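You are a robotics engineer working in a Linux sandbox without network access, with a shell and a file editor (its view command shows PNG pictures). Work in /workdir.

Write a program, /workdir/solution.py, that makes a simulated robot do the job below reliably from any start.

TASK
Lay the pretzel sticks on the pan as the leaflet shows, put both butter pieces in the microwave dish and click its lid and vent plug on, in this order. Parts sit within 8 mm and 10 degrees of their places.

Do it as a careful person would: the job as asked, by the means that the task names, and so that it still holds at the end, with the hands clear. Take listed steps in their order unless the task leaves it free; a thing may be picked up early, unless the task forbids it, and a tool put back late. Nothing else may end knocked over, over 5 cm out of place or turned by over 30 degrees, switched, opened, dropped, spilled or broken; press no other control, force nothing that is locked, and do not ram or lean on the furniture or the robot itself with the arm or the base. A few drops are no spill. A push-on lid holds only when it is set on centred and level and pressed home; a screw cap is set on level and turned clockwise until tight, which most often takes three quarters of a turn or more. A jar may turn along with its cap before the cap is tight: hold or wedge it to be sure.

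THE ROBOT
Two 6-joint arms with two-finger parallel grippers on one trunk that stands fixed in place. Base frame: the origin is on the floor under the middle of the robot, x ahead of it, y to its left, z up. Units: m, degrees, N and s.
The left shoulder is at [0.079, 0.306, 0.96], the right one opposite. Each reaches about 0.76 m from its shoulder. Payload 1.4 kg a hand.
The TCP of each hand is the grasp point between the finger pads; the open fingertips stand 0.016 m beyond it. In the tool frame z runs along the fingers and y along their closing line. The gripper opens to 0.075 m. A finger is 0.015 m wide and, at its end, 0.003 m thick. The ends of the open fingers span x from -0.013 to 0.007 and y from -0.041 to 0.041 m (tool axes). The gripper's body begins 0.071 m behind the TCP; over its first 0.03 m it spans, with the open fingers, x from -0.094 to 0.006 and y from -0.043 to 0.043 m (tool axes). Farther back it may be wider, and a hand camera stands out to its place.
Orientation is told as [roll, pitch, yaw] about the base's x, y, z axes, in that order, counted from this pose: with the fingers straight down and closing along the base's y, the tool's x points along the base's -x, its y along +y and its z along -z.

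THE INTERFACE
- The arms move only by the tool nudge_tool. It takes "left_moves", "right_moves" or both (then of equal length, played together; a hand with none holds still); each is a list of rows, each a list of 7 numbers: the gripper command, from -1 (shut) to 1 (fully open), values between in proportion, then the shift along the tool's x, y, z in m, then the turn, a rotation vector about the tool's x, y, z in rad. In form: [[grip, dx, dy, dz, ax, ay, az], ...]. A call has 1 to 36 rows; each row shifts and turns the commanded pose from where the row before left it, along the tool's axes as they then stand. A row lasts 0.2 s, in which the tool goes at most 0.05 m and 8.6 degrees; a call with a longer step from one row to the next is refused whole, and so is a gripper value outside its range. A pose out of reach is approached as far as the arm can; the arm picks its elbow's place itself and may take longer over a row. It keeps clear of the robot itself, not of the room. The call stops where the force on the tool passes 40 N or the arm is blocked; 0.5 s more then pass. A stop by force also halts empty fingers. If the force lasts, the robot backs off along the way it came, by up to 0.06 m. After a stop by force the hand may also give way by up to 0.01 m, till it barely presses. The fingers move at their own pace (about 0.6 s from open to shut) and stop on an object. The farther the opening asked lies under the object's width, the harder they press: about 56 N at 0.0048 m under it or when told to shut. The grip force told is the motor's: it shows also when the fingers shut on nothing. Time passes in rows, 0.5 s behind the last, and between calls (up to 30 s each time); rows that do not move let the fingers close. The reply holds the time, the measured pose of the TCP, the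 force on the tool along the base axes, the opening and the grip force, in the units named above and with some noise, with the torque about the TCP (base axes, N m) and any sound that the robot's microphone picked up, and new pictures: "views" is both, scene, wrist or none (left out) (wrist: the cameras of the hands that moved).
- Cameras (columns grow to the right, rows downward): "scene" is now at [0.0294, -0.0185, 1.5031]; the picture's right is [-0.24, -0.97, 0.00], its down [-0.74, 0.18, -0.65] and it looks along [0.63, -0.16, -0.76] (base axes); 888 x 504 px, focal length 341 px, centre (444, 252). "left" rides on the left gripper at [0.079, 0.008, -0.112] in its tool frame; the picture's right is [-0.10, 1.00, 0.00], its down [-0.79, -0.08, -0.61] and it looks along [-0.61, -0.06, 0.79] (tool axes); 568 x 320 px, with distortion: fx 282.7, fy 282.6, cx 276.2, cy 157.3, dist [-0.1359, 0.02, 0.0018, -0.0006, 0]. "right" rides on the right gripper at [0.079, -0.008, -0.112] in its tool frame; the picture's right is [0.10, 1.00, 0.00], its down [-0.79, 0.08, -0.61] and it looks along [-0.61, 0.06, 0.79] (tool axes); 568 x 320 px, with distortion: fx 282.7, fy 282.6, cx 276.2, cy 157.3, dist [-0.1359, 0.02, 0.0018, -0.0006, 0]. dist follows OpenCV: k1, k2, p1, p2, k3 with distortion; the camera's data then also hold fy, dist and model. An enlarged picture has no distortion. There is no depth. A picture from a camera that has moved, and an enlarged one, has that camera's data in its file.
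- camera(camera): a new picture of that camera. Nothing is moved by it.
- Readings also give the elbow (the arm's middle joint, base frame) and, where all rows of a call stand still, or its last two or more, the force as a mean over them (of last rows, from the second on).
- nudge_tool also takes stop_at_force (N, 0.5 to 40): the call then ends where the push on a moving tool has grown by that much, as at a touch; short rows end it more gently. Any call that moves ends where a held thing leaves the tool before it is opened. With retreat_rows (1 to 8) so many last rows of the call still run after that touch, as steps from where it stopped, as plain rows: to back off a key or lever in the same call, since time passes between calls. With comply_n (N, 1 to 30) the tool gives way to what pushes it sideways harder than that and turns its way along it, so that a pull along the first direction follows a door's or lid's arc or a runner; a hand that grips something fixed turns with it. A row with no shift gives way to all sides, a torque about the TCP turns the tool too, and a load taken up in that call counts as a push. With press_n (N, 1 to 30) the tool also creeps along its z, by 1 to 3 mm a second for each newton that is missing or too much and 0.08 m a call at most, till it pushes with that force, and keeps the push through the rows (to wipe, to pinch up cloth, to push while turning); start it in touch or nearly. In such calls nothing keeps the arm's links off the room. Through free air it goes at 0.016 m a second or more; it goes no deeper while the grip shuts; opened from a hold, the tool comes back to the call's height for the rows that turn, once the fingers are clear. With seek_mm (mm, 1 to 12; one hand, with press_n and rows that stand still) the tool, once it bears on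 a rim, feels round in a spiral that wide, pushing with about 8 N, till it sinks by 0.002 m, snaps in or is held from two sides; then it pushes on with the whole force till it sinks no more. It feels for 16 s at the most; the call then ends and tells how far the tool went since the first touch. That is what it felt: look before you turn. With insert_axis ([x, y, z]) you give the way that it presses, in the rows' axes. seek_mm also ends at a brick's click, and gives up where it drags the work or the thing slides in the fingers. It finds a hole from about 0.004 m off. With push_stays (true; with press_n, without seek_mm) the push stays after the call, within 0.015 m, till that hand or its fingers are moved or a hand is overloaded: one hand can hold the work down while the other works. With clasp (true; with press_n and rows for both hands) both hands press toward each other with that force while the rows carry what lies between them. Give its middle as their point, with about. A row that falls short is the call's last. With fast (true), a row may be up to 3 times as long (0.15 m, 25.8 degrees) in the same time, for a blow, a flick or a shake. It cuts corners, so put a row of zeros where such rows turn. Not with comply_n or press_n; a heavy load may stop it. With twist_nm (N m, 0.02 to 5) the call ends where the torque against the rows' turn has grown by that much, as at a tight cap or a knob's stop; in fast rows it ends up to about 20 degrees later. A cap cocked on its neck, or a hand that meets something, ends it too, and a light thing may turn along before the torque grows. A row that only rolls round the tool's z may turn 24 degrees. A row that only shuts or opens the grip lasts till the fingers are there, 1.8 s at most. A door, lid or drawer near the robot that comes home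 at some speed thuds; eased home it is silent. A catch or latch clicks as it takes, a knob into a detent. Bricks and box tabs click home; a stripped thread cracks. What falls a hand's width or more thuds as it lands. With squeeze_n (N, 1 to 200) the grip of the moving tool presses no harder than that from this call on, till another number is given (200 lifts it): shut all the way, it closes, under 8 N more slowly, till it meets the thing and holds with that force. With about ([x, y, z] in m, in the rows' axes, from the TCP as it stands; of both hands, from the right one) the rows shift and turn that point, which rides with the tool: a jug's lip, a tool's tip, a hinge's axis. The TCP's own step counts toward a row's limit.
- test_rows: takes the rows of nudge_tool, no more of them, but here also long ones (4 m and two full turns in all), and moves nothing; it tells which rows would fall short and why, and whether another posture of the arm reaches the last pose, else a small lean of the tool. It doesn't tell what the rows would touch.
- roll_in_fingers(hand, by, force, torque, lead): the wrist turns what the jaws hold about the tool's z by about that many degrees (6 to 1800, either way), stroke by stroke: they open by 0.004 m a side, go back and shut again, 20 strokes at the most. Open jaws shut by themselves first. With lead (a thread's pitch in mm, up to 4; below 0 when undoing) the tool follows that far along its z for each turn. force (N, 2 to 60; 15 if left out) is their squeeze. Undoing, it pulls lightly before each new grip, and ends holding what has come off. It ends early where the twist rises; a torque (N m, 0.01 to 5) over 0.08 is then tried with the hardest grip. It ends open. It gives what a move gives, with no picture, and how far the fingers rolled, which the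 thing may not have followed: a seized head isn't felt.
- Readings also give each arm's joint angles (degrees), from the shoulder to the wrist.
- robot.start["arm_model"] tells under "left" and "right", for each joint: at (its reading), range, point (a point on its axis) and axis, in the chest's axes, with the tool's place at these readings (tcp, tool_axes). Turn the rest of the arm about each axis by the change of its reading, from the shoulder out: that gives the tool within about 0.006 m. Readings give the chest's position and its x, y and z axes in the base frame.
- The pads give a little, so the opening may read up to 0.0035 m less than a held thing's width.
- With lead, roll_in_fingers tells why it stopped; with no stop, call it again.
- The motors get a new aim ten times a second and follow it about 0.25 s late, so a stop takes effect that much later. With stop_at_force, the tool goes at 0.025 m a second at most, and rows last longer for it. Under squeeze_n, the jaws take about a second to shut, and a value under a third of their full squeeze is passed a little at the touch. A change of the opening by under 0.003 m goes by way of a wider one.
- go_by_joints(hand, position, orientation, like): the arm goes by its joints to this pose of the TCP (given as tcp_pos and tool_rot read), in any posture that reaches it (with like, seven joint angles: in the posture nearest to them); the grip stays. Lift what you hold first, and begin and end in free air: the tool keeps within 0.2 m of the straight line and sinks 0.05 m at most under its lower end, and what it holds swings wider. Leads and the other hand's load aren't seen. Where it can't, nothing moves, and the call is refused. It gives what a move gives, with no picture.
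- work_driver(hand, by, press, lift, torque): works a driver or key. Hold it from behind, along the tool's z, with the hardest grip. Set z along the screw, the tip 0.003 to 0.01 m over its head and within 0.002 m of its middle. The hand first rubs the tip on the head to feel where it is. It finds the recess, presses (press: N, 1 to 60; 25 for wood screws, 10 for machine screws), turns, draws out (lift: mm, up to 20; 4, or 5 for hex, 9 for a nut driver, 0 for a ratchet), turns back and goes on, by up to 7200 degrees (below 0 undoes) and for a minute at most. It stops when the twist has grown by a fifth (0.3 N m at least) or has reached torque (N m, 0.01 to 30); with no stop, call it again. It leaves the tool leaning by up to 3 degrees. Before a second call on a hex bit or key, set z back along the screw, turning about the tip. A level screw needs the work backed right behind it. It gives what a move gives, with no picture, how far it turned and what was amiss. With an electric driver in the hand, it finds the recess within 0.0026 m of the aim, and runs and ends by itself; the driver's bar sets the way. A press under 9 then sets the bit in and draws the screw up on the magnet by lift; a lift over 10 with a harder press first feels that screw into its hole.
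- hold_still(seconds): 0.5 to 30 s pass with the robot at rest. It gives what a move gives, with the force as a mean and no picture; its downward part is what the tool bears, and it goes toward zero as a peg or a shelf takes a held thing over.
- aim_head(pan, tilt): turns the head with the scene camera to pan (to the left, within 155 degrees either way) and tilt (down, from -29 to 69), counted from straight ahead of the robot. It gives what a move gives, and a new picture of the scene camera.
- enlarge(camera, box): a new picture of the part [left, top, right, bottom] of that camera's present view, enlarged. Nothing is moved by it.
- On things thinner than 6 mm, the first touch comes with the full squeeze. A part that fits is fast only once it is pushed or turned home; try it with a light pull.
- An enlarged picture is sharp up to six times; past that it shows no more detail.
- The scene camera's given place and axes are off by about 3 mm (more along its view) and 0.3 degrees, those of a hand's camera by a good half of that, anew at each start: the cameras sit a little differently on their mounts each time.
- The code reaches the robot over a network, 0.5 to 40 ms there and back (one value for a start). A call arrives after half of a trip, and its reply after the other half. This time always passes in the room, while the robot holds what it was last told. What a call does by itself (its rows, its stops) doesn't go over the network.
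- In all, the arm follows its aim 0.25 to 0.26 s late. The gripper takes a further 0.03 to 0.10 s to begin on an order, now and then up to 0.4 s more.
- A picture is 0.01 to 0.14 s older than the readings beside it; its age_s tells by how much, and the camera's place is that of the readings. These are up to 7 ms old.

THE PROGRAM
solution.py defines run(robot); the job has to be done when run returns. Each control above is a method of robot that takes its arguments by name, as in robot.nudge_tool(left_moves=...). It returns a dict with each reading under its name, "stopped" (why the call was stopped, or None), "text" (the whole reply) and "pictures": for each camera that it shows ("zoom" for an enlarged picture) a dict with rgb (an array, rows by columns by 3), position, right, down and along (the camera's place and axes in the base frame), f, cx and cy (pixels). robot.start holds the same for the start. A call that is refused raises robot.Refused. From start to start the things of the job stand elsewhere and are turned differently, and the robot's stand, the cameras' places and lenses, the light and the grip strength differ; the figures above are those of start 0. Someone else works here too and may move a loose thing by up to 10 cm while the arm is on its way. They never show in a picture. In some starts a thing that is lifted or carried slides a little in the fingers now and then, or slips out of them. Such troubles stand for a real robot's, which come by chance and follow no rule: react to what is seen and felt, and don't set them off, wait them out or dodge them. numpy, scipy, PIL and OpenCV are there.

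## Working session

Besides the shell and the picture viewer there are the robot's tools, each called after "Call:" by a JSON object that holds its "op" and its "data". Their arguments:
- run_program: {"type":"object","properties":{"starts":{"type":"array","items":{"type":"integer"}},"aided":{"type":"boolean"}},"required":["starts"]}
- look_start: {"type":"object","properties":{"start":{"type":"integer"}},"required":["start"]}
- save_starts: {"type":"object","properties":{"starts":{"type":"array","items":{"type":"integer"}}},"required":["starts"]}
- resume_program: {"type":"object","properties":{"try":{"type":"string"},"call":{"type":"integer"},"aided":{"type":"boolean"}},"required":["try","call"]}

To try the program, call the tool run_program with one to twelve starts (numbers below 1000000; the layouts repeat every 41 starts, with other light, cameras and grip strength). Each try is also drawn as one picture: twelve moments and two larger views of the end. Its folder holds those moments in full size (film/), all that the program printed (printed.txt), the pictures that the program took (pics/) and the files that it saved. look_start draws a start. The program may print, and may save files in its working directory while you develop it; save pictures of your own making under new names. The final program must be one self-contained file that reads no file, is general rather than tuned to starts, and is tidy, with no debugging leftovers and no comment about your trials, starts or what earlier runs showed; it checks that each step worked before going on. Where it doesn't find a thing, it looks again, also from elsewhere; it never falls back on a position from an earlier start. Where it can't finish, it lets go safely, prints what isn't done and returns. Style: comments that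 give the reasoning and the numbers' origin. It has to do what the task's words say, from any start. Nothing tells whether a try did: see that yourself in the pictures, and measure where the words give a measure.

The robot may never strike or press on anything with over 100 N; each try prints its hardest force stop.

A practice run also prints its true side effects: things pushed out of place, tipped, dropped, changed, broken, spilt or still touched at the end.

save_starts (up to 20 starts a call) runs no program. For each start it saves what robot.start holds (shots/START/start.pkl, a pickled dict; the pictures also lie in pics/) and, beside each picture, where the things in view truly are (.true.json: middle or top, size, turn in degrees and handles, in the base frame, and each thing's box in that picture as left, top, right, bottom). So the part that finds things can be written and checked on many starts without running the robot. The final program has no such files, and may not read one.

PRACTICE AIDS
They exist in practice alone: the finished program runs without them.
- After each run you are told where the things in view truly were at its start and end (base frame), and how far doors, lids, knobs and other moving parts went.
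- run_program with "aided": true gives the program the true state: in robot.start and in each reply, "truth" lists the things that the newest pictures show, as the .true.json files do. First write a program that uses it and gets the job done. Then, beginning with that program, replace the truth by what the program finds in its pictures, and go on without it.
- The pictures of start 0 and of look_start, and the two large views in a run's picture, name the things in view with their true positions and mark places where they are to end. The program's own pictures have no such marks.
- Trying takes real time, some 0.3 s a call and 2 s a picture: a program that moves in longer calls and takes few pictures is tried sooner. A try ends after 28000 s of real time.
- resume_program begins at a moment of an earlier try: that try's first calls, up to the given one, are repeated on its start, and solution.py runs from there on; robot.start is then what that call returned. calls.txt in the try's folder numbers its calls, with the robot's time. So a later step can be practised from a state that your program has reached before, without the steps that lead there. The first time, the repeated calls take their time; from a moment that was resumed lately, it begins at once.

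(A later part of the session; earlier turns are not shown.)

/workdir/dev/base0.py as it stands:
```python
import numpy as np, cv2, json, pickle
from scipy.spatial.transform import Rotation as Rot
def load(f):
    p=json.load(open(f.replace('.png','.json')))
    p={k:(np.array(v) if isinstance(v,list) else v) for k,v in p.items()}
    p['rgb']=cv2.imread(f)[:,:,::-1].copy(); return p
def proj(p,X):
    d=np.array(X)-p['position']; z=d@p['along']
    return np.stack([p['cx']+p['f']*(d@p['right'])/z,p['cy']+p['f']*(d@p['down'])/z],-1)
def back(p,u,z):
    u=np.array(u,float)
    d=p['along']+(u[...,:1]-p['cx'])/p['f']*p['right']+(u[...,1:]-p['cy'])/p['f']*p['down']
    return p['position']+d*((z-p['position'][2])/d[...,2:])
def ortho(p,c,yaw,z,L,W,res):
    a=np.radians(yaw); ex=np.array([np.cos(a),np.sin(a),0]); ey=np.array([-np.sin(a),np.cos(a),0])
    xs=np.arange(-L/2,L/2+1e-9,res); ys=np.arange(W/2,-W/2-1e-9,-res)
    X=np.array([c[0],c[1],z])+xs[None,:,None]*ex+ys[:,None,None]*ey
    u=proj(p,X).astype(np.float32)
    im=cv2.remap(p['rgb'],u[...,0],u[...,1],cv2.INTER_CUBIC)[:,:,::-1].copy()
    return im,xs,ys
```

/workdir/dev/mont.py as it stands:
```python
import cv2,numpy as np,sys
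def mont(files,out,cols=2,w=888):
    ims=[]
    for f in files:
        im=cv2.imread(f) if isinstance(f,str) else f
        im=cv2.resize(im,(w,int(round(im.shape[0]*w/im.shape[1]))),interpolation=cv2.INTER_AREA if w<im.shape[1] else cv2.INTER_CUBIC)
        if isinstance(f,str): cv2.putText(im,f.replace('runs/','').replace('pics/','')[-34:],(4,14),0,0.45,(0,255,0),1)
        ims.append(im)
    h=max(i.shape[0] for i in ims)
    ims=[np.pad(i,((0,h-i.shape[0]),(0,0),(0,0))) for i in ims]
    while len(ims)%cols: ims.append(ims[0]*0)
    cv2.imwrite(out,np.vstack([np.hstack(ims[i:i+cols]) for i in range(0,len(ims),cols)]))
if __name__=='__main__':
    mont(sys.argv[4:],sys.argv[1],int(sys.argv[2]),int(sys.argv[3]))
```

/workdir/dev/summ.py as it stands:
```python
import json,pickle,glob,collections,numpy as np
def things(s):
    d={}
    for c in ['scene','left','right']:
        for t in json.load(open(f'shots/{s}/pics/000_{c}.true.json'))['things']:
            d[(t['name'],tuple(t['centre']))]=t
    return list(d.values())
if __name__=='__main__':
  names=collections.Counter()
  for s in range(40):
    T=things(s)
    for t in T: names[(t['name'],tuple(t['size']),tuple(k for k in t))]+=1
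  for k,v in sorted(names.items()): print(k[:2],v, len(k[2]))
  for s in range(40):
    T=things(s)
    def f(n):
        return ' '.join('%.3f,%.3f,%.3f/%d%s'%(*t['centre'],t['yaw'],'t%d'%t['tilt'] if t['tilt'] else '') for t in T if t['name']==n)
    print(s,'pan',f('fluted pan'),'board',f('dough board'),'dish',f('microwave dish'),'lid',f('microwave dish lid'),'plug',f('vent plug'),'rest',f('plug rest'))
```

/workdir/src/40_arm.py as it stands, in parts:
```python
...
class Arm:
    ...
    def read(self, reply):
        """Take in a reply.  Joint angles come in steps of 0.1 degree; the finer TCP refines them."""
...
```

```bash
cd /workdir && cat src/60_plan.py dev/hooks.py dev/lib.py
```

```text
# ---------------------------------------------------------------------------------------------
# Planning: which arm, which grip, which way
# ---------------------------------------------------------------------------------------------

# How a gripped part meets its place: turned by one of its symmetries and a lean, raised by `lift`,
# with the fingers opened to `opening`.
Berth = collections.namedtuple("Berth", "cost turn lift opening")
# A part's way to `spot`, a pose on the thing `anchor` (None: in the base frame).  `grasp` is the
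# tool's pose in the part's frame.
Plan = collections.namedtuple("Plan", "cost part arm grasp anchor spot")


def finger_outline(levels):
    """(z, x of the slanted edge, thickness) of a finger at these z."""
    return np.c_[levels, *(np.interp(levels, FINGER[::-1, 0], FINGER[::-1, k]) for k in (1, 2))]


@functools.lru_cache(maxsize=None)
def hand_balls(gap_mm, side):
    """Balls (x, y, z, radius) that cover the gripper and its camera, in the tool frame."""
    half = gap_mm * MM / 2
    levels = np.array([16, 13, 10, 6, 2, -3, -8, -13, -18, -24, -30, -38, -46, -54]) * MM
    balls = [(x, s * (half + y), z, 0) for z, slant, thickness in finger_outline(levels) for s in (-1, 1)
             for y in ((thickness, 0) if z > 0 else (thickness,)) for x in np.linspace(slant, FINGER_BACK + MM, 4)]
    body = Box.between((-0.088, -0.045, -0.068), (0.003, 0.045, -0.13))
    balls += [(*point, 0.01) for point in body.grid(0.031)]
    return np.array(balls + [(x, 0.008 * side, -0.115, 0.017) for x in (0.03, 0.055, 0.079)])


def part_balls(part):
    """Balls that cover a part, in its own frame."""
    return np.array([(*point, solid.radius) for solid in part.solids for point in solid.grid(0.012)])


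def moved_balls(pose, balls):
    return np.c_[apply(pose, balls[:, :3]), balls[:, 3]]


@functools.lru_cache(maxsize=None)
def grasps(kind):
    """The ways to grip a kind of part, best first: (cost, tool pose in its frame)."""
    pad = np.array([(x, 0, z) for z, slant, _ in finger_outline(np.arange(16, -20, -1) * MM)
                    for x in np.arange(FINGER_BACK, slant, -MM)])
    spins = np.arange(12) * 15 * DEG if kind is Lid else [0]    # its knob is round
    options = []
    # Pitching the fingers outward adds reach, until the camera meets the table at 40 degrees.
    for pitch, offset, spin in itertools.product(np.arange(-30, 41, 5), kind.offsets, spins):
        points = apply(tool_pose((0, 0, 0), pitch * DEG), pad)
        rise = kind.grip_zone[0] - points[:, 2].min()
        middle = points[points[:, 2] + rise < kind.grip_zone[1], 0].mean()
        # At 15 degrees the hand's weight takes up the wrist's play.  Gripped off its middle, a part may swing.
        cost = ((pitch - 15) / 20) ** 2 + (offset / 0.03) ** 2 + abs(math.cos(spin)) * (kind is Lid)
        options.append((cost, flat(0, 0, 0, spin) @ tool_pose((offset - middle, 0, rise), pitch * DEG)))
    return sorted(options, key=lambda option: option[0])


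def backed(pose, distance):
    """The pose from which the fingers come down along their own plane."""
    way = unit(UP - pose[2, 1] * pose[:3, 1])
    return frame(pose[:3, 3] + distance * way, pose[:3, :3])


def cheapest(options):
    return min((option for option in options if option), key=lambda option: option[0], default=None)


class Planner:
    """Plans for one part among all other things as they now lie.  Costs are rough measures of risk."""

    def __init__(self, world, part=None):
        self.world, self.part, self.known = world, part, {}
        boxes = world.fixed + [box for thing in world.things if thing is not part for box in thing.boxes()]
        self.poses, self.halves, self.radii = (np.float32([getattr(box, field) for box in boxes])
                                               for field in ("pose", "half", "radius"))

    def gaps(self, balls):
        """The least distance of each obstacle from these balls."""
        balls = np.float32(balls)
        beyond = np.abs((balls[:, :3] - self.poses[:, None, :3, 3]) @ self.poses[:, :3, :3]) - self.halves[:, None]
        x, y, z = np.moveaxis(beyond, -1, 0)
        distance = np.sqrt(np.maximum(x, 0) ** 2 + np.maximum(y, 0) ** 2 + np.maximum(z, 0) ** 2)
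        return (distance + np.minimum(np.maximum(np.maximum(x, y), z), 0) - balls[:, 3]).min(1) - self.radii

    def hand_gaps(self, arm, pose, gap, load=None):
        """The same for an arm at this pose, and for what it holds; None if it can't get there."""
        joints = arm.solve(pose)
        if joints is None:
            return None
        balls = hand_balls(round(gap / MM), arm.side)
        if load:
            balls = np.vstack([balls, moved_balls(load.pose, part_balls(load))])
        elbow, upper, lower = arm.chain(joints, arm.seat)[0][2:5]
        wrist = [(*point, 0.06) for point in (lower, upper, 0.7 * upper + 0.3 * elbow)]
        return self.gaps(np.vstack([moved_balls(pose, balls), wrist]))

    def turns(self, arm, place, grasp):
        """The symmetries and leans in which the arm reaches the part at that place: (cost, turn)."""
        options = []
        for spin, lean in itertools.product(np.arange(0, 2 * math.pi - 0.01, self.part.period), self.part.leans):
            turned = frame(rotation=turn((0, 0, spin)) @ turn((lean, 0, 0)))
            pose = place @ turned @ grasp
            spare = min(arm.spare_reach(pose), arm.spare_reach(raised(pose, 0.05))) if pose[2, 2] < -0.6 else 0
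            if spare > 0.001:
                options.append(((lean / max(self.part.leans[-1], DEG)) ** 2 * 2 + 4 * math.exp(-spare / 0.008), turned))
        return sorted(options, key=lambda option: option[0])

    def berth(self, arm, place, grasp, taking):
        """The best way to take the part from that place or to let go of it there, or None."""
        key = (arm, place.tobytes(), grasp.tobytes(), taking)
            # A wide opening forgives a wrong estimate; a lift makes the grip shallower or the fall deeper.
            rooms = ((0.02, 0), (0.014, 0.5), (0.009, 1.8)) if taking else ((0.007, 0),)
            lifts = np.arange(5 if taking else 8) * 0.0015
            best = Berth(math.inf, None, None, None)
            for (cost, turned), lift, (room, price) in itertools.product(self.turns(arm, place, grasp), lifts, rooms):
                cost += price + ((lift / 0.0022) ** 2 if taking else lift / 0.001)
                if cost < best.cost:
                    gaps = self.hand_gaps(arm, raised(place @ turned @ grasp, lift), self.part.width + room)
                    if gaps is not None and gaps.min() > 0:
                        cost += (5 if taking else 1) * np.exp(-gaps / 0.002).sum()
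                        best = cheapest([best, Berth(cost, turned, lift, self.part.width + room)])
            self.known[key] = best if best.cost < math.inf else None

    def direct(self, arms, start, anchor, spot, limit=math.inf):
        """The best plan that takes the part from `start` to the spot in one grip, or None."""
        goal, best = spot if anchor is None else anchor.place @ spot, None
        for (cost, grasp), arm in itertools.product(grasps(type(self.part)), arms):
            for place, taking in ((start, True), (goal, False)):
                berth = self.berth(arm, place, grasp, taking) if cost < limit else None
                cost += berth.cost if berth else math.inf
            if cost < limit:
                best, limit = Plan(cost, self.part, arm, grasp, anchor, spot), cost
        return best

    def able(self, arms, place, taking):
        return [arm for arm in arms if any(self.berth(arm, place, grasp, taking) for _, grasp in grasps(type(self.part)))]

    def free_spots(self, near):
        """Poses on the table or the dough board with room round the part, those nearest `near` first."""
        kind, balls, spots = type(self.part), part_balls(self.part), []
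        boards = [box for board in self.world.all(DoughBoard) for box in board.boxes()]
        table = self.world.fixed[0]
        for x, y, yaw in itertools.product(np.arange(0.035, 0.3, 0.015), np.arange(-0.95, -0.05, 0.025), np.arange(4) * 45 * DEG):
            spot = flat(*(self.world.corner + (x, y)), TABLE, yaw)
            ends = apply(spot, [(-kind.face[0], 0, 0), (kind.face[0], 0, 0)])
            ground = ground_under(ends, boards)
            if np.ptp(ground) == 0 and np.all(table.distance(ends + (-0.01, 0.01, 0)) < MM):
                spot = raised(spot, ground[0] - TABLE + kind.foot)
                around = self.gaps(moved_balls(spot, balls))[self.poses[:, 2, 3] + self.halves[:, 2] + self.radii > ground[0] + MM]
                if around.min() > 0.012:
                    spots.append((near(spot[:3, 3]) - min(around.min(), 0.03), spot))
        return [spot for _, spot in sorted(spots, key=lambda entry: entry[0])]

    def relay(self, arms, anchor, spot):
        """The first leg of a way in two grips, by a free spot where the other arm or grip takes over."""
        givers, takers = self.able(arms, self.part.place, True), self.able(arms, anchor.place @ spot, False)
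        if not givers or not takers:
            return None

        def stretch(point):
            return max(0.42, *(min(norm(point[:2] - arm.seat[:2, 3]) for arm in some) for some in (givers, takers))
                       ) + 0.05 * norm(point - self.part.centre)

        best, tried = None, []
        for stop in self.free_spots(stretch):
            if any(norm(twist_to(stop, other)) < 0.04 for other in tried):
                continue
            tried.append(stop)
            limit = best.cost if best else math.inf
            first = self.direct(givers, self.part.place, None, stop, limit)
            second = first and self.direct(takers, stop, anchor, spot, limit - first.cost)
            if second:
                best = first._replace(cost=first.cost + second.cost)
            if len(tried) >= (10 if best else 40):
                break
        return best

    def viewpoint(self, arm, goal):
        """A pose clear of everything, over the goal and drawn back so that the camera sees all of the part."""
        back = unit(goal[:3, 0] * (1, 1, 0))
        options = []
        for height, shift in itertools.product((0.045, 0.06, 0.075), (0.0, 0.015) if arm.held else (0.04, 0.02, 0.0)):
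            pose = frame(goal[:3, 3] + height * UP + shift * back, goal[:3, :3])
            gaps = self.hand_gaps(arm, pose, arm.gap if arm.held else arm.opening, arm.held)
            if gaps is not None:
                options.append((-min(gaps.min(), 0.014), pose))
        if not options:
            raise Setback(f"the {arm.name} arm can't get over its goal")
        return cheapest(options)[1]

    def way(self, arm, goal):
        """Corner poses of a way to the goal: up, across and down, no higher than the obstacles ask."""
        start, options = arm.pose, []
        for height, inset in itertools.product(TABLE + np.array([0, 0.075, 0.1, 0.14, 0.2]), (0, 0.07, 0.16)):
            first, last = (raised(pose, max(0, height - pose[2, 3])) for pose in (start, goal))
            middle = between(first, last, 0.5)
            middle[0, 3] -= inset
            corners = [start, first, middle, last, goal]
            cost = 10 * sum(norm(b[:3, 3] - a[:3, 3]) for a, b in zip(corners, corners[1:]))
            limit = cheapest(options)[0] if options else math.inf
            for pose in arm.route(corners, 0.02):
                gaps = self.hand_gaps(arm, pose, max(arm.gap, arm.opening), arm.held) if cost < limit else None
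                cost += math.inf if gaps is None else 5 * math.exp(-gaps.min() / 0.005)
            if cost < limit:
                options.append((cost, corners))
        if not options:
            raise Setback(f"the {arm.name} arm finds no way")
        return cheapest(options)[1]
# ---- dev hooks ----
import pickle, time, traceback
np.set_printoptions(precision=1, suppress=True, linewidth=220)
LOG = open('log.txt', 'w'); REC = []; VIEWS = []; T0 = time.time()
def note(*a): print(*a, file=LOG, flush=True)
def mmdeg(t): return np.round(t / spread(1, 1), 1)
def ps(p): return '(%.3f %.3f %.3f y%.0f t%.0f)' % (*p[:3, 3], yaw_of(p) / DEG, tilt_of(p) / DEG)
def ts(p): return '(%.3f %.3f %.3f p%.0f y%.0f r%.0f)' % (*p[:3, 3], *tool_angles(p) / DEG)
class Spy:
    def __init__(s, r): s.r = r; s.start = r.start; s.Refused = r.Refused; s.n = 0
    def __getattr__(s, name):
        def call(**k):
            rep = getattr(s.r, name)(**k); s.n += 1
            REC.append((s.n, name, k, {a: b for a, b in rep.items() if a != 'pictures'}))
            extra = [l for l in rep['text'].split('\n') if l and not l.startswith(('clock', 'left', 'right', 'chest', 'head'))]
            if name == 'nudge_tool' and (extra or rep['stopped']): note('   !!', s.n, rep['stopped'], extra)
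            return rep
        return call
def overlay(view, things, scale):
    im = cv2.resize(np.clip(view.rgb, 0, 255).astype(np.uint8)[:, :, ::-1], None, fx=scale, fy=scale, interpolation=cv2.INTER_CUBIC)
    view.refresh()
    for t in things:
        e = t.edges(apply(inv(t.place), view.eye))
        for u, v in (view.project(apply(t.place, e[:, :3])) + .5) * scale - .5:
            if abs(u) < 5000 and abs(v) < 5000: cv2.circle(im, (int(round(u)), int(round(v))), 1 if scale > 1 else 0, (0, 0, 255) if t in getattr(view, 'ok', things) else (255, 255, 0), -1)
    return im
def wrap(cls, name):
    def deco(f):
        old = getattr(cls, name)
        setattr(cls, name, lambda *a, **k: f(old, *a, **k))
    return deco
LAST = {}
@wrap(Fit, '__init__')
def _(old, s, *a, **k): old(s, *a, **k); LAST['fit'] = s
@wrap(World, 'loosen')
def _(old, s, *a, **k): old(s, *a, **k); LAST['loose'] = '~'
@wrap(World, 'observe')
def _(old, s, view, thing, *a, **k):
    LAST['loose'] = ''; ok = old(s, view, thing, *a, **k); f = LAST['fit']
    view.ok = getattr(view, 'ok', []) + [thing] * bool(ok)
    if f.seen >= 20:
        LAST.setdefault('obs', []).append('%s%s%s %d/%.2f/%.1f' % ('' if ok else 'x', LAST['loose'], ''.join(c for c in type(thing).__name__ if c.isupper()) if sum(c.isupper() for c in type(thing).__name__) > 1 else type(thing).__name__, f.seen, f.quality, norm(f.twist[:3]) * 1e3))
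    return ok
@wrap(Job, 'look')
def _(old, s, arm, *need, **k):
    LAST['obs'] = []; p0 = arm.pose.copy(); LAST['views'] = []
    try: return old(s, arm, *need, **k)
    finally:
        note('   look', s.robot.n, 'd', mmdeg(twist_to(arm.pose, p0)), '|', ', '.join(LAST['obs']), '| held %s' % mmdeg(twist_to(arm.held.pose, LAST.get('held0', arm.held.pose))) if arm.held else '')
        for n, v in LAST['views']:
            cv2.imwrite('v%03d.jpg' % n, overlay(v, s.world.things, 1.6 if v.rgb.shape[1] < 600 else 1.01), [cv2.IMWRITE_JPEG_QUALITY, 85])
            VIEWS.append(dict(n=n, arm=arm.name, eye=v.pose, tool=arm.pose, gap=arm.gap, cast=arm.cast, things=[(type(t).__name__, t.place, t.holder is not None) for t in s.world.things]))
for nm in ('look', 'look_closely'):
    @wrap(Arm, nm)
    def _(old, s, *a, **k):
        v = old(s, *a, **k); LAST.setdefault('views', []).append((s.robot.n, v)); return v
@wrap(Arm, 'follow')
def _(old, s, poses, *a, **k):
    try: return old(s, poses, *a, **k)
    finally: note('  ', s.name[0], s.robot.n, 'n%d' % len(poses), ts(poses[-1]), 'miss', mmdeg(twist_to(s.pose, poses[-1])), 'F', s.force, 'gap %.1f' % (s.gap * 1e3), k or '')
@wrap(Arm, 'grip')
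def _(old, s, *a, **k):
    try: return old(s, *a, **k)
    finally: note('   grip', s.robot.n, a, k, 'gap %.1f' % (s.gap * 1e3))
@wrap(Job, 'take')
def _(old, s, p):
    note('TAKE', s.robot.n, p.part.name, ps(p.part.place), p.arm.name, 'cost %.1f' % p.cost, 'grasp', ts(p.grasp), 'to', p.anchor and p.anchor.name, ps(p.spot), 't=%.0f' % (time.time() - T0))
    r = old(s, p); LAST['held0'] = p.part.pose.copy(); return r
@wrap(Job, 'berth')
def _(old, s, *a):
    b = old(s, *a)
    txt = '   berth c%.1f lean %.0f lift %.1f open %.0f' % (b.cost, tilt_of(b.turn) / DEG, b.lift * 1e3, b.opening * 1e3)
    note(txt); return b
@wrap(Job, 'calibrate')
def _(old, s, arm):
    old(s, arm); e = arm.errors
    note('CAL', arm.name, 'off', e[OFFSET] / DEG, 'play', e[PLAY] / DEG * 10, 'sag', e[SAG] / DEG, 'base', mmdeg(e[BASE]), 'mount', mmdeg(e[MOUNT]), 'cast', arm.cast * 100, 'head', mmdeg(s.head.error))
@wrap(Setback, '__init__')
def _(old, s, *a): old(s, *a); note('SETBACK', *a)
@wrap(Chart, '__init__')
def _(old, s, *a): old(s, *a); LAST['chart'] = s
_survey = survey
def survey(world, head):
    before = list(world.things); _survey(world, head)
    note('SURVEY', head.robot.n, len(world.things), '; '.join('%s %s s%.2f' % (t.name, ps(t.pose), getattr(t, 'score', [0])[0]) for t in world.things if t not in before))
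    cv2.imwrite('s%03d.jpg' % head.robot.n, np.hstack([overlay(v, world.things, 1) for v in LAST['chart'].views if v.__dict__.pop('ok', 1) is not None]))
def truth_report(robot):
    """aided only: true offsets of the parts from their places"""
    T = {}
    for n, name, k, rep in REC[::-1]:
        if name == 'enlarge' and k['camera'] == 'scene' and 'truth' in rep:
            for t in rep['truth']: T[t['name'], tuple(t['centre'])] = t
        elif T: break
    T = list(T.values()); out = []
    P = lambda t: flat(*t['centre'], t['yaw'] * DEG)
    for anchor, names in (('fluted pan', ('pretzel',)), ('microwave dish', ('butter stick', 'lid', 'vent plug'))):
        for a in [t for t in T if t['name'] == anchor]:
            for t in T:
                if any(n in t['name'] for n in names):
                    L = inv(P(a)) @ P(t)
                    out.append('%s[%.0f %.0f %.0f y%.0f t%d]' % (t['name'][:2], *L[:3, 3] * 1e3, (yaw_of(L) / DEG + 45) % 90 - 45, t['tilt']))
    if out: note('TRUTH', *out)
def run(robot):
    robot = Spy(robot)
    try: Job(robot).do()
    except Exception: note(traceback.format_exc()); print('CRASH')
    truth_report(robot); note('END calls', robot.n, 't=%.0f' % (time.time() - T0), 'cpu %.0f' % time.process_time())
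    pickle.dump((REC, VIEWS), open('rec.pkl', 'wb'))
"""offline helpers: exec the sources, fake robot"""
import sys,glob,pickle,json,time,os
sys.path.insert(0,'/workdir/dev')
for f in sorted(glob.glob('/workdir/src/*.py')): exec(compile(open(f).read(),f,'exec'),globals())
from mont import mont
from summ import things as true_things
np.set_printoptions(precision=3,suppress=True,linewidth=200)
class FakeRobot:
    class Refused(Exception): pass
    def __init__(s,log): s.start=log[0]; s.log=log; s.k=0
    def aim_head(s,**k): return s.log[1]
    def enlarge(s,**k): s.k+=1; return s.log[2+(s.k-1)%2]
KINDS={'fluted pan':Pan,'salted pretzel stick':SaltedStick,'rye pretzel stick':RyeStick,'microwave dish':Dish,'whole butter stick':WholeButter,'half butter stick':HalfButter,'microwave dish lid':Lid,'vent plug':Plug,'butter board':ButterBoard,'dough board':DoughBoard}
def draw(view,things,scale=1):
    im=np.clip(view.rgb,0,255).astype(np.uint8)[:,:,::-1].copy()
    im=cv2.resize(im,None,fx=scale,fy=scale,interpolation=cv2.INTER_CUBIC)
    for t in things:
        e=t.edges(apply(inv(t.place),view.eye))
        for u,v in (view.project(apply(t.place,e[:,:3]))+.5)*scale-.5:
            if abs(u)<5000 and abs(v)<5000: cv2.circle(im,(int(round(u)),int(round(v))),1 if scale>1 else 0,(0,0,255),-1)
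    return im
from base0 import load
class Cam:
    def __init__(s,d): s.d=d; s.cast=d['cast']; s.gap=d['gap']; s.pose=d['tool']
    def eye(s,g): return s.d['eye']
    blinds=Arm.blinds
def past(run,n):
    """a recorded hand view with the things as then estimated"""
    R,V=pickle.load(open(f'runs/{run}/rec.pkl','rb')); d=[v for v in V if v['n']==n][-1]
    f=[f for f in glob.glob(f'runs/{run}/pics/{n:03d}_*.png')][0]
    T=[]
    for k,p,h in d['things']: t=globals()[k](p); t.was_held=h; T.append(t)
    return View(load(f),Cam(d)),T
def mmdeg(t): return np.round(t/spread(1,1),1)
```

```bash
cd /workdir && ls runs/010_start0 runs/010_start0/pics | tr '\n' ' '; cat runs/010_start0/printed.txt; head -60 runs/010_start0/calls.txt; cat dev/t5.py; cat dev/base0.py | head -40
```

```text
runs/010_start0: calls.txt film film.png log.txt pics printed.txt rec.pkl s005.jpg s031.jpg s048.jpg s071.jpg s096.jpg s108.jpg solution.py v008.jpg v010.jpg v012.jpg v014.jpg v016.jpg v020.jpg v022.jpg v024.jpg v026.jpg v028.jpg v033.jpg v035.jpg v041.jpg v044.jpg v050.jpg v052.jpg v058.jpg v061.jpg v068.jpg v073.jpg v075.jpg v081.jpg v083.jpg v093.jpg v098.jpg v100.jpg v110.jpg  runs/010_start0/pics: 000_left.json 000_left.png 000_right.json 000_right.png 000_scene.json 000_scene.png 003_scene.json 003_scene.png 004_zoom.json 004_zoom.png 005_zoom.json 005_zoom.png 008_left.json 008_left.png 009_left.json 009_left.png 011_left.json 011_left.png 014_left.json 014_left.png 016_left.json 016_left.png 019_left.json 019_left.png 023_right.json 023_right.png 024_right.json 024_right.png 026_right.json 026_right.png 029_right.json 029_right.png 031_right.json 031_right.png 034_right.json 034_right.png 036_zoom.json 036_zoom.png 037_zoom.json 037_zoom.png 040_right.json 040_right.png 042_right.json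 042_right.png 050_right.json 050_right.png 054_right.json 054_right.png 058_zoom.json 058_zoom.png 059_zoom.json 059_zoom.png 062_left.json 062_left.png 064_left.json 064_left.png 072_left.json 072_left.png 075_left.json 075_left.png 083_left.json 083_left.png 086_zoom.json 086_zoom.png 087_zoom.json 087_zoom.png 090_left.json 090_left.png 092_left.json 092_left.png 099_left.json 099_left.png 101_left.json 101_left.png 113_left.json 113_left.png 115_zoom.json 115_zoom.png 116_zoom.json 116_zoom.png 119_right.json 119_right.png 121_right.json 121_right.png 129_zoom.json 129_zoom.png 130_zoom.json 130_zoom.png 133_right.json 133_right.png Setback: there is no room for the fingers round the salted stick
Setback: the fingers missed the salted stick
Setback: there is no room for the fingers round the salted stick
1 2.2 s nudge_tool
2 4.3 s nudge_tool
3 5.5 s aim_head
4 5.7 s enlarge
5 5.7 s enlarge
6 18.5 s nudge_tool
7 18.5 s camera
8 18.6 s camera
9 21.4 s nudge_tool
10 21.4 s camera
11 24.6 s nudge_tool
12 24.6 s camera
13 27.5 s nudge_tool
14 27.5 s camera
15 30.3 s nudge_tool
16 30.3 s camera
17 34.8 s nudge_tool
18 38.6 s nudge_tool
19 38.6 s camera
20 38.7 s camera
21 41.6 s nudge_tool
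22 41.6 s camera
23 44.9 s nudge_tool
24 44.9 s camera
25 47.8 s nudge_tool
26 47.9 s camera
27 50.5 s nudge_tool
28 50.6 s camera
29 54.9 s nudge_tool
30 54.9 s enlarge
31 55.0 s enlarge
32 70.9 s nudge_tool
33 71.0 s camera
34 72.8 s nudge_tool
35 72.8 s camera
36 74.1 s nudge_tool
37 75.7 s nudge_tool
38 78.6 s nudge_tool
39 80.0 s nudge_tool
40 85.8 s nudge_tool
41 85.9 s camera
42 89.9 s nudge_tool
43 91.2 s nudge_tool
44 91.3 s camera
45 92.8 s nudge_tool
46 96.7 s nudge_tool
47 96.7 s enlarge
48 96.8 s enlarge
49 109.6 s nudge_tool
50 109.6 s camera
51 111.2 s nudge_tool
52 111.2 s camera
53 112.5 s nudge_tool
54 114.0 s nudge_tool
55 116.2 s nudge_tool
56 117.6 s nudge_tool
57 124.1 s nudge_tool
58 124.2 s camera
59 127.0 s nudge_tool
60 128.3 s nudge_tool
exec(open('/workdir/dev/lib.py').read())
out=[]
for run in ('010_start11','010_start0'):
  R,V=pickle.load(open(f'runs/{run}/rec.pkl','rb'))
  for n in [v['n'] for v in V if any(h for _,_,h in v['things'])]:
    v,T=past(run,n); t=[t for t in T if t.was_held][0]; tool=v.camera.pose
    A=axes_of(tool)*spread((8,2,8),(0,12,2))
    for _ in range(3): f=Fit(v,t,t.pose,A@A.T); t.pose=f.pose
    L=inv(tool)@t.pose; ax=L[:3,0]*np.sign(-L[0,0])
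    print(run,n,'q%.2f'%f.quality,L[:3,3]*1e3,'rel pitch %.0f'%(math.asin(ax[2])/DEG),'tool pitch %.0f'%(tool_angles(tool)[0]/DEG),'z at x=0: %.1f'%((L[2,3]-L[0,3]*ax[2]/ax[0])*1e3))
    out.append(draw(v,[t],1.5)[:400,250:650])
mont(out,'/tmp/m.png',5,360)
import numpy as np, cv2, json, pickle
from scipy.spatial.transform import Rotation as Rot
def load(f):
    p=json.load(open(f.replace('.png','.json')))
    p={k:(np.array(v) if isinstance(v,list) else v) for k,v in p.items()}
    p['rgb']=cv2.imread(f)[:,:,::-1].copy(); return p
def proj(p,X):
    d=np.array(X)-p['position']; z=d@p['along']
    return np.stack([p['cx']+p['f']*(d@p['right'])/z,p['cy']+p['f']*(d@p['down'])/z],-1)
def back(p,u,z):
    u=np.array(u,float)
    d=p['along']+(u[...,:1]-p['cx'])/p['f']*p['right']+(u[...,1:]-p['cy'])/p['f']*p['down']
    return p['position']+d*((z-p['position'][2])/d[...,2:])
def ortho(p,c,yaw,z,L,W,res):
    a=np.radians(yaw); ex=np.array([np.cos(a),np.sin(a),0]); ey=np.array([-np.sin(a),np.cos(a),0])
    xs=np.arange(-L/2,L/2+1e-9,res); ys=np.arange(W/2,-W/2-1e-9,-res)
    X=np.array([c[0],c[1],z])+xs[None,:,None]*ex+ys[:,None,None]*ey
    u=proj(p,X).astype(np.float32)
    im=cv2.remap(p['rgb'],u[...,0],u[...,1],cv2.INTER_CUBIC)[:,:,::-1].copy()
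    return im,xs,ys
```

```bash
cd /workdir && sed -n 1,110p runs/010_start0/log.txt | cut -c1-260
```

```text
   l 1 n7 (0.200 0.500 0.980 p10 y25 r0) miss [ 1.3  0.5  0.6  0.3  0.  -0.3] F [1.6 1.2 1.5] gap 74.9 
   r 2 n7 (0.200 -0.500 0.980 p10 y-25 r0) miss [-1.3 -1.2 -1.8  0.4  0.8  0.3] F [-2.3  4.1 -3. ] gap 74.9 
SURVEY 5 15 pan (0.536 -0.095 0.725 y89 t0) s0.77; dough board (0.534 0.259 0.725 y90 t0) s0.37; dish (0.501 -0.403 0.725 y-92 t0) s0.35; butter board (0.405 -0.392 0.725 y85 t0) s0.15; lid (0.602 -0.404 0.735 y89 t0) s0.55; whole butter stick (0.400 -0.436 0.
   l 6 n18 (0.425 -0.033 0.855 p12 y-20 r0) miss [ 3.4  0.2 -0.1 -0.3  0.1  0.2] F [ 4.2 -2.9  0.8] gap 74.9 
   look 8 d [ 1.4  2.2 -2.1 -1.5 -0.1  3.3] | Pan 231/0.85/7.0, Dish 175/0.83/3.5, BB 49/0.68/6.8, HB 50/0.68/1.3, DB 49/0.93/2.4, SS 42/0.69/4.8, xRS 39/0.27/5.0, RS 78/0.34/1.2 
   l 9 n7 (0.365 -0.029 0.835 p15 y20 r12) miss [-0.9  0.9 -0.3 -0.  -0.  -0.1] F [-1.4  3.9 -0.6] gap 74.9 
   look 10 d [ 1.4 -1.2 -0.6 -0.2 -0.4  0.1] | Pan 185/0.88/3.0, DB 63/0.92/1.8, SS 82/0.61/1.7, RS 23/0.36/3.4, xRS 79/0.20/3.4 
   l 11 n8 (0.477 -0.079 0.805 p28 y-15 r-15) miss [-2.8  2.7 -2.6  0.5  0.3 -0.1] F [-3.4  0.9  0.2] gap 74.9 
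   look 12 d [-1.1  0.8  0.1 -0.   0.2 -0.2] | Pan 248/0.78/1.7, Lid 127/0.42/0.9, Dish 193/0.83/2.5, BB 42/0.61/5.7, HB 45/0.66/0.7 
   l 13 n8 (0.441 0.016 0.875 p12 y-60 r-8) miss [ 2.5 -1.2  0.3 -0.2 -0.1  0.1] F [ 3.4 -2.3  0.6] gap 74.9 
   look 14 d [-0.   0.1 -0.1  0.2 -0.1  0.1] | Pan 255/0.83/1.3, DB 21/0.97/1.6, Plug 58/0.49/2.0, SS 77/0.40/3.1 
   l 15 n7 (0.353 0.042 0.835 p-10 y-30 r12) miss [ 1.9  0.4 -1.1 -0.3  0.   0.5] F [-0.8  1.8  0.2] gap 74.9 
   look 16 d [ 1.  -0.6  0.1 -0.2 -0.3  0.1] | DB 36/0.84/1.3, Plug 34/0.38/2.5, SS 82/0.33/0.2, RS 82/0.48/8.9, RS 73/0.39/3.9, xRS 30/0.19/3.3 
   l 17 n16 (0.200 0.500 0.980 p10 y25 r0) miss [-1.8 -3.6 -4.5 -1.   0.8 -0.2] F [-1.5 -2.  -2.1] gap 74.9 
CAL left off [-0.1 -0.1  0.7 -1.6 -0.5  3.1] play [-1.4 -0.2 -0.  -0.4 -0.5  0. ] sag [ 0.   0.   0.1  0.2 -0.   0. ] base [-1.3  4.6  0.2  0.1 -0.3  0.3] mount [2.  0.3 0.9 0.1 0.1 0. ] cast [-4.3 -3.8] head [-0.9  2.3  1.1 -0.3 -0.   0.1]
   r 18 n15 (0.469 -0.108 0.855 p12 y12 r0) miss [ 1.  -2.9  3.4  0.4 -0.2 -0.3] F [-2.8 -1.3 -0.3] gap 74.9 
   look 20 d [ 2.4 -3.5 -1.8 -2.8  1.1  0.5] | Pan 236/0.82/10.0, Lid 60/0.75/2.0, Dish 38/0.92/1.3, DB 57/0.77/1.1, SS 31/0.52/1.0, RS 50/0.35/1.7, RS 82/0.34/2.3 
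   r 21 n7 (0.493 -0.148 0.835 p15 y52 r12) miss [-0.8  2.  -0.3 -0.  -0.2 -0.1] F [-5.6 -0.2  0.7] gap 74.9 
   look 22 d [-0.1  0.9  0.7  0.3  0.1 -0.2] | Pan 216/0.74/1.7, SS 57/0.60/7.8 
   r 23 n8 (0.475 -0.113 0.805 p28 y17 r-15) miss [-2.2 -2.6 -1.2 -0.3  0.7  0.3] F [-0.9 -1.   1.1] gap 74.9 
   look 24 d [-0.7 -0.2 -1.8  0.1  0.1  0.3] | Pan 232/0.77/2.2, Lid 65/0.65/1.6, Dish 23/0.87/0.6, DB 35/0.76/0.6, RS 47/0.45/7.8 
   r 25 n8 (0.474 -0.063 0.875 p12 y-28 r-8) miss [-1.2  2.2  0.6 -0.1 -0.2  0.4] F [-7.9 -4.9 -2.3] gap 74.9 
   look 26 d [ 1.   0.4  0.9 -0.1  0.2  0.2] | Pan 242/0.85/1.4, Dish 193/0.84/1.7, BB 77/0.60/0.5, WB 51/0.69/0.7, HB 81/0.68/0.6, DB 35/0.89/0.6, Plug 24/0.58/1.7 
   r 27 n7 (0.447 -0.105 0.835 p-10 y2 r12) miss [ 1.4  0.2  0.4  0.2 -0.3 -0.5] F [1.2 1.2 0.6] gap 74.9 
   look 28 d [ 1.  -0.  -0.4  0.  -0.2  0.1] | Pan 148/0.82/1.9, DB 61/0.83/1.1, SS 43/0.78/2.2, SS 46/0.51/2.2, RS 62/0.33/1.9, RS 78/0.41/5.1 
   r 29 n15 (0.200 -0.500 0.980 p10 y-25 r0) miss [ 0.7 -0.3 -1.2  0.8  0.4  0. ] F [-1.4  2.8 -1.8] gap 74.9 
CAL right off [ 0.1 -0.   0.4  2.   1.  -0.4] play [-1.4 -0.2  0.  -0.2 -0.7 -0.2] sag [ 0.  -0.   0.   0.1  0.   0. ] base [10.4  2.8  1.1 -0.6 -0.4  0.2] mount [-0.4  0.7  2.7  0.1 -0.1 -0. ] cast [-3.5 -4.3] head [-2.   1.5  0.9 -0.2 -0.  -0.1]
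SURVEY 31 15 
TAKE 31 salted stick (0.384 -0.074 0.736 y97 t0) right cost 8.6 grasp (-0.004 0.000 0.010 p10 y0 r0) to pan (-0.123 0.000 0.014 y90 t0) t=97
   berth c0.6 lean 0 lift 0.0 open 44
   r 32 n20 (0.389 -0.118 0.791 p10 y97 r-0) miss [ 0.8 -1.2  0.5 -0.1 -0.1 -0.2] F [-2.6 -1.9  1.2] gap 74.9 
   look 33 d [ 0.6 -0.2  0.1  0.  -0.  -0.1] | Pan 97/0.58/0.9, SS 82/0.65/3.8 
   berth c0.6 lean 0 lift 0.0 open 44
   r 34 n4 (0.384 -0.078 0.772 p10 y97 r0) miss [-0.3 -0.3  0.4  0.1  0.1 -0.2] F [-1.8 -1.6  0.3] gap 43.9 
   look 35 d [ 0.5 -0.2  0.2  0.  -0.1 -0.1] | Pan 92/0.67/0.9, SS 69/0.62/7.1 
   r 36 n1 (0.384 -0.078 0.769 p10 y97 r0) miss [ 0.1 -0.8  0.3  0.1 -0.1  0.2] F [-2.8 -0.5  1.8] gap 43.9 
   r 37 n4 (0.384 -0.078 0.746 p10 y97 r0) miss [ 0.4  0.1  0.8  0.2 -0.1  0.2] F [0.  0.  1.1] gap 43.9 
   grip 38 (0,) {'squeeze_n': 14} gap 18.5
   r 39 n3 (0.384 -0.078 0.772 p10 y97 r-0) miss [-1.5 -1.  -1.5 -0.3  0.3  0. ] F [ 0.3 -0.1 -1.9] gap 18.5 
   berth c8.7 lean 0 lift 7.5 open 31
   r 40 n25 (0.527 -0.218 0.803 p10 y-1 r-0) miss [ 0.9  1.7 -1.3 -0.2 -0.1  0.2] F [ 1.4  0.5 -0.4] gap 18.5 
   look 41 d [-0.6  0.3 -1.3  0.2  0.2 -0. ] | Pan 165/0.79/1.5, Lid 119/0.71/1.4, Dish 56/0.92/0.6, ~SS 35/0.68/27.7 | held [ 1.8  0.1 10.6  0.  -8.1  0.5]
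   berth c1.4 lean 8 lift 0.0 open 31
   r 42 n14 (0.529 -0.221 0.800 p2 y-1 r8) miss [ 1.7 -0.8  0.7 -0.2 -0.6 -0.2] F [-2.6  0.3  0.7] gap 18.5 
   r 43 n3 (0.529 -0.221 0.777 p2 y-1 r8) miss [-0.7 -0.9 -1.7 -0.   0.1 -0.1] F [-3.4 -0.5  0.4] gap 18.5 
   look 44 d [-0.1  0.1 -0.6  0.1  0.1 -0. ] | Pan 172/0.74/0.5, Lid 51/0.64/1.8, Dish 56/0.89/1.5, SS 39/0.71/20.6 | held [ 0.   0.3 15.  -0.  -9.7  0.6]
SETBACK there is no room for the fingers round the salted stick
   grip 45 (0.031,) {} gap 31.5
   r 46 n15 (0.200 -0.500 0.980 p10 y-25 r0) miss [ 2.8  1.1  0.6  0.1 -0.   0.4] F [ 1.5  0.4 -1.5] gap 31.5 
SURVEY 48 15 salted stick (0.529 -0.221 0.740 y1 t0) s0.27
TAKE 48 salted stick (0.467 0.412 0.751 y14 t2) left cost 12.5 grasp (-0.022 0.000 0.009 p35 y0 r0) to pan (-0.041 0.000 0.014 y90 t0) t=155
   berth c0.3 lean 0 lift 0.0 open 44
   l 49 n9 (0.408 0.398 0.806 p33 y14 r0) miss [-2.7 -0.6 -1.8 -0.2  0.6  0. ] F [-4.   0.3 -0.2] gap 74.9 
   look 50 d [ 2.3 -2.1  0.7 -0.7 -0.3  0.1] | DB 38/0.74/6.7, SS 82/0.61/7.8, SS 69/0.44/1.4, SS 50/0.48/1.9, RS 21/0.68/1.1, RS 56/0.54/4.1, RS 59/0.43/8.7 
   berth c0.3 lean 0 lift 0.0 open 44
   l 51 n3 (0.445 0.407 0.787 p33 y13 r0) miss [-0.6 -0.5 -0.1 -0.1  0.2  0.2] F [-4.8 -0.8  1.8] gap 43.9 
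   look 52 d [ 0.2  0.  -0.1 -0.1  0.   0.1] | DB 27/0.81/2.1, SS 82/0.58/4.3, SS 60/0.55/5.7, SS 55/0.44/1.5, RS 26/0.73/0.7, RS 49/0.35/2.5 
   l 53 n1 (0.445 0.408 0.785 p33 y12 r0) miss [-0.2 -0.4 -0.1 -0.  -0.   0.1] F [1.2 0.  1.2] gap 43.9 
   l 54 n4 (0.445 0.408 0.762 p33 y12 r0) miss [ 1.1 -0.1 -0.6  0.1  0.2 -0.2] F [ 0.7 -0.1  1.5] gap 43.9 
   grip 55 (0,) {'squeeze_n': 14} gap 20.3
   l 56 n3 (0.445 0.408 0.786 p32 y12 r0) miss [-0.9 -0.4 -2.5  0.1 -0.  -0.1] F [ 0.5  0.4 -2.8] gap 18.5 
   berth c12.2 lean 16 lift 9.0 open 31
   l 57 n28 (0.511 -0.134 0.801 p33 y10 r-19) miss [-1.5  2.3  0.8  0.1  0.4  0.2] F [-1.   2.   0.1] gap 18.5 
   look 58 d [-0.2  0.8 -1.4  0.2  0.  -0.1] | Pan 185/0.70/1.8, Lid 135/0.54/2.2, Dish 54/0.84/0.7, ~SS 39/0.51/27.9, ~SS 63/0.71/20.1 | held [-1.3 -0.1  9.7 -0.4 -6.1 -0.7]
   berth c8.8 lean 16 lift 4.5 open 31
   l 59 n8 (0.507 -0.131 0.801 p28 y7 r-18) miss [-2.1 -1.8  1.   0.2  0.  -0.3] F [-6.2  5.2 -0.6] gap 18.5 
   l 60 n3 (0.507 -0.131 0.777 p28 y7 r-18) miss [-0.8 -1.5  1.7  0.   0.   0.1] F [-2.8  2.4  0.9] gap 18.5 
   look 61 d [-0.6 -0.1 -0.4  0.   0.  -0.1] | Pan 186/0.67/0.7, Lid 143/0.46/2.1, Dish 67/0.80/0.9, SS 40/0.59/22.6, SS 82/0.72/8.4 | held [-4.6 -0.2 14.3 -0.5 -6.7 -1.1]
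   berth c5.6 lean 16 lift 1.5 open 31
   l 62 n2 (0.502 -0.130 0.774 p27 y6 r-18) miss [-1.4  1.3 -6.9  0.3  0.3  0.1] F [ 3.1 -3.4 -1.8] gap 18.5 
   l 63 n2 (0.502 -0.130 0.774 p27 y6 r-18) miss [-0.3  0.3 -2.1  0.2  0.2  0.1] F [ 1.  -0.8 -2.5] gap 18.5 
   l 64 n1 (0.502 -0.130 0.774 p27 y6 r-18) miss [-0.3 -0.4 -0.4 -0.1  0.1 -0. ] F [ 3.6 -3.2 -2.3] gap 18.5 
   l 65 n4 (0.502 -0.130 0.761 p27 y6 r-18) miss [ 0.5 -0.4 -1.3  0.1  0.   0. ] F [-6.2  6.5  1.8] gap 18.5 
   grip 66 (0.031,) {} gap 31.5
   l 67 n5 (0.503 -0.120 0.799 p27 y6 r-18) miss [ 0.1 -1.  -1.3 -0.1 -0.4  0.2] F [ 4.2 -4.6 -1. ] gap 31.5 
   look 68 d [ 1.3  0.1 -0.7  0.   0.   0. ] | Pan 201/0.74/0.6, Lid 150/0.52/2.3, Dish 71/0.85/0.3, SS 72/0.55/18.1, SS 74/0.73/11.5 
   l 69 n22 (0.200 0.500 0.980 p10 y25 r0) miss [-2.2 -2.6 -2.  -0.3  0.1  0.1] F [-0.6 -2.4 -1.1] gap 31.5 
SURVEY 71 15 
TAKE 71 salted stick (0.540 0.355 0.751 y-0 t0) left cost 13.0 grasp (-0.022 0.000 0.009 p35 y0 r0) to pan (-0.041 0.000 0.014 y90 t0) t=228
   berth c0.6 lean 0 lift 0.0 open 44
   l 72 n11 (0.479 0.355 0.805 p35 y-0 r0) miss [ 1.8  0.2  1.1 -0.1 -0.4  0.1] F [-2.6  0.3  0.6] gap 74.6 
   look 73 d [ 0.1  0.3 -0.1 -0.1  0.   0.2] | DB 58/0.78/1.3, SS 58/0.46/2.8, SS 82/0.53/7.1, RS 37/0.41/2.5, RS 54/0.49/1.1, RS 32/0.40/7.5 
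   berth c0.6 lean 0 lift 0.0 open 44
   l 74 n3 (0.518 0.355 0.786 p35 y-1 r0) miss [ 0.2  0.2  0.8  0.1 -0.2 -0. ] F [-5.3 -0.4  0.9] gap 53.8 
   look 75 d [-0.1  0.2 -0.2 -0.   0.   0.1] | DB 39/0.75/0.8, SS 66/0.57/4.5, SS 82/0.52/6.1, RS 20/0.56/0.7, RS 36/0.61/1.5, RS 25/0.34/4.0 
   l 76 n1 (0.518 0.355 0.783 p35 y-1 r0) miss [ 0.9  0.5  2.1  0.2 -0.3 -0.1] F [0.  0.8 1.1] gap 44.7 
   l 77 n5 (0.518 0.355 0.760 p35 y-1 r0) miss [ 0.5  0.2  0.6  0.1 -0.1  0. ] F [ 1.6 -0.3  1.6] gap 44.7 
   grip 78 (0,) {'squeeze_n': 14} gap 19.8
   l 79 n3 (0.519 0.354 0.786 p35 y-1 r-0) miss [ 0.  -0.2  0.4 -0.1  0.1 -0.1] F [-2.7  0.3 -0.1] gap 19.0 
   berth c12.5 lean 16 lift 9.0 open 31
   l 80 n25 (0.514 -0.134 0.803 p34 y10 r-20) miss [ 0.4  1.5  0.7 -0.2  0.3 -0.4] F [0.1 0.7 1.1] gap 19.0 
   look 81 d [-0.1 -0.  -0.9  0.1  0.  -0.1] | Pan 175/0.68/0.6, Lid 138/0.54/1.9, Dish 53/0.85/0.5, SS 38/0.42/4.0, SS 62/0.73/16.7, SS 37/0.47/3.2 | held [1.3 0.6 0.5 0.1 0.1 0.3]
   berth c9.6 lean 16 lift 6.0 open 31
   l 82 n4 (0.515 -0.134 0.772 p34 y10 r-20) miss [ 2.4  0.9  2.6 -0.1 -0.2  0. ] F [-3.9  3.7  1.7] gap 19.0 
   look 83 d [-0.2  0.1 -0.1 -0.   0.1  0. ] | Pan 186/0.68/0.5, Lid 125/0.36/1.8, Dish 48/0.73/0.3, xSS 34/0.29/3.1, SS 75/0.82/5.2, SS 31/0.49/5.4 | held [1.4 0.9 0.5 0.2 0.3 0.5]
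   berth c9.5 lean 16 lift 6.0 open 31
   l 84 n2 (0.515 -0.134 0.770 p34 y11 r-20) miss [ 2.2 -0.7  4.2 -0.4 -0.3 -0. ] F [-4.7  4.8  2. ] gap 19.0 
   l 85 n2 (0.515 -0.134 0.770 p34 y11 r-20) miss [ 2.  -1.1  4.  -0.4 -0.3 -0.1] F [-2.9  4.7  1.9] gap 19.0 
   l 86 n2 (0.515 -0.134 0.770 p34 y11 r-20) miss [ 2.2 -1.8  3.6 -0.5 -0.6 -0.1] F [-1.1  1.7  2.3] gap 19.0 
   l 87 n2 (0.515 -0.134 0.770 p34 y11 r-20) miss [ 2.1 -1.9  3.3 -0.5 -0.5 -0.1] F [ 0.6 -0.4  2.6] gap 19.0 
   l 88 n5 (0.515 -0.134 0.757 p34 y11 r-20) miss [ 6.2 -5.6 13.  -1.7 -1.4  0.4] F [-3.9  5.6  3.4] gap 19.0 
   l 89 n4 (0.515 -0.134 0.757 p34 y11 r-20) miss [ 6.9 -8.4 11.9 -2.3 -1.7 -0.1] F [-4.   3.3  4. ] gap 17.7 
   l 90 n5 (0.515 -0.134 0.757 p34 y11 r-20) miss [ 6.5 -8.7 11.6 -2.1 -1.8 -0. ] F [0.  0.9 3.7] gap 17.7 
   grip 91 (0.031,) {} gap 30.4
   l 92 n5 (0.522 -0.132 0.808 p35 y12 r-23) miss [-3.2  1.2 -6.8  1.1  0.4 -0.3] F [ 3.9 -4.3 -1.5] gap 30.7 
   look 93 d [ 0.2  0.1 -0.5  0.1  0.  -0. ] | Pan 171/0.70/0.9, Lid 135/0.53/1.4, Dish 47/0.86/0.4, ~SS 33/0.53/6.8, SS 60/0.73/14.7, SS 55/0.52/4.0 
   l 94 n22 (0.200 0.500 0.980 p10 y25 r0) miss [-1.4 -0.2 -5.3 -1.   0.8 -0.1] F [-0.2 -2.1 -2.2] gap 30.7 
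SURVEY 96 15 salted stick (0.542 -0.156 0.750 y178 t0) s0.27
TAKE 96 salted stick (0.542 -0.156 0.750 y178 t0) right cost 16.5 grasp (0.040 0.000 0.010 p20 y0 r0) to pan (-0.041 0.000 0.014 y90 t0) t=304
   berth c5.9 lean 16 lift 3.0 open 44
```

View /workdir/start0/pics/000_scene.png

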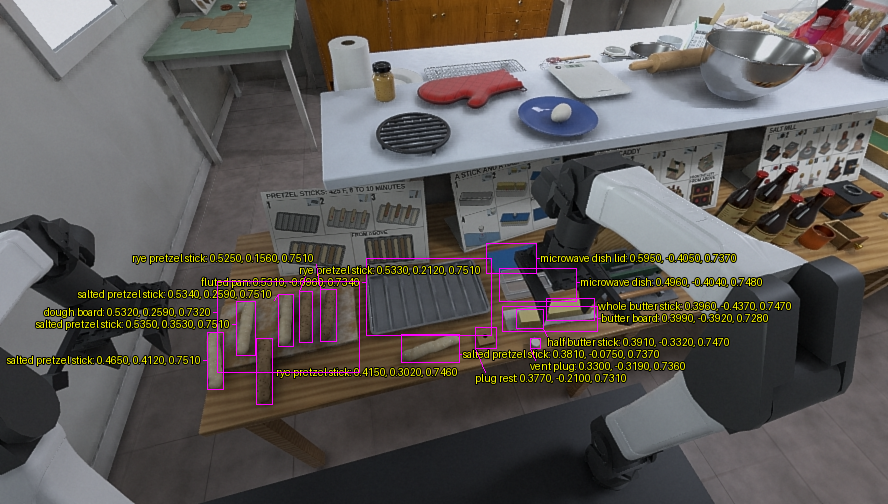

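```bash
cd /workdir && python3 - <<'E'
s=open('dev/lib.py').read()
s=s.replace("""    f=[f for f in glob.glob(f'runs/{run}/pics/{n:03d}_*.png')][0]
""","""    shots=[r[0] for r in R if r[1] in ('camera','enlarge','aim_head')]
    f=[f for f in sorted(glob.glob(f'runs/{run}/pics/*.png'),key=lambda f:int(os.path.basename(f).split('_')[0])) if '/000_' not in f][shots.index(n)]
""")
open('dev/lib.py','w').write(s)
E
python3 dev/t5.py
```

```text
010_start11 41 q0.65 [-7.22  -1.335 33.725] rel pitch 12 tool pitch 24 z at x=0: 32.2
010_start11 44 q0.67 [-6.903 -1.29  33.196] rel pitch 12 tool pitch 16 z at x=0: 31.8
010_start11 63 q0.52 [-4.634  2.004 16.222] rel pitch 27 tool pitch 28 z at x=0: 13.8
010_start11 65 q0.54 [-4.231  2.358 14.506] rel pitch 28 tool pitch 28 z at x=0: 12.3
010_start0 41 q0.70 [-0.675  2.715 48.619] rel pitch -2 tool pitch 10 z at x=0: 48.6
010_start0 44 q0.70 [-11.803   2.659  49.211] rel pitch 1 tool pitch 2 z at x=0: 48.9
010_start0 58 q0.55 [-32.238  -1.703  53.747] rel pitch 25 tool pitch 33 z at x=0: 38.5
010_start0 61 q0.59 [-32.429  -1.496  53.623] rel pitch 25 tool pitch 28 z at x=0: 38.4
010_start0 81 q0.54 [-5.267  3.484 13.623] rel pitch 36 tool pitch 34 z at x=0: 9.8
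010_start0 83 q0.53 [-1.447  5.249  4.681] rel pitch 36 tool pitch 34 z at x=0: 3.6
```

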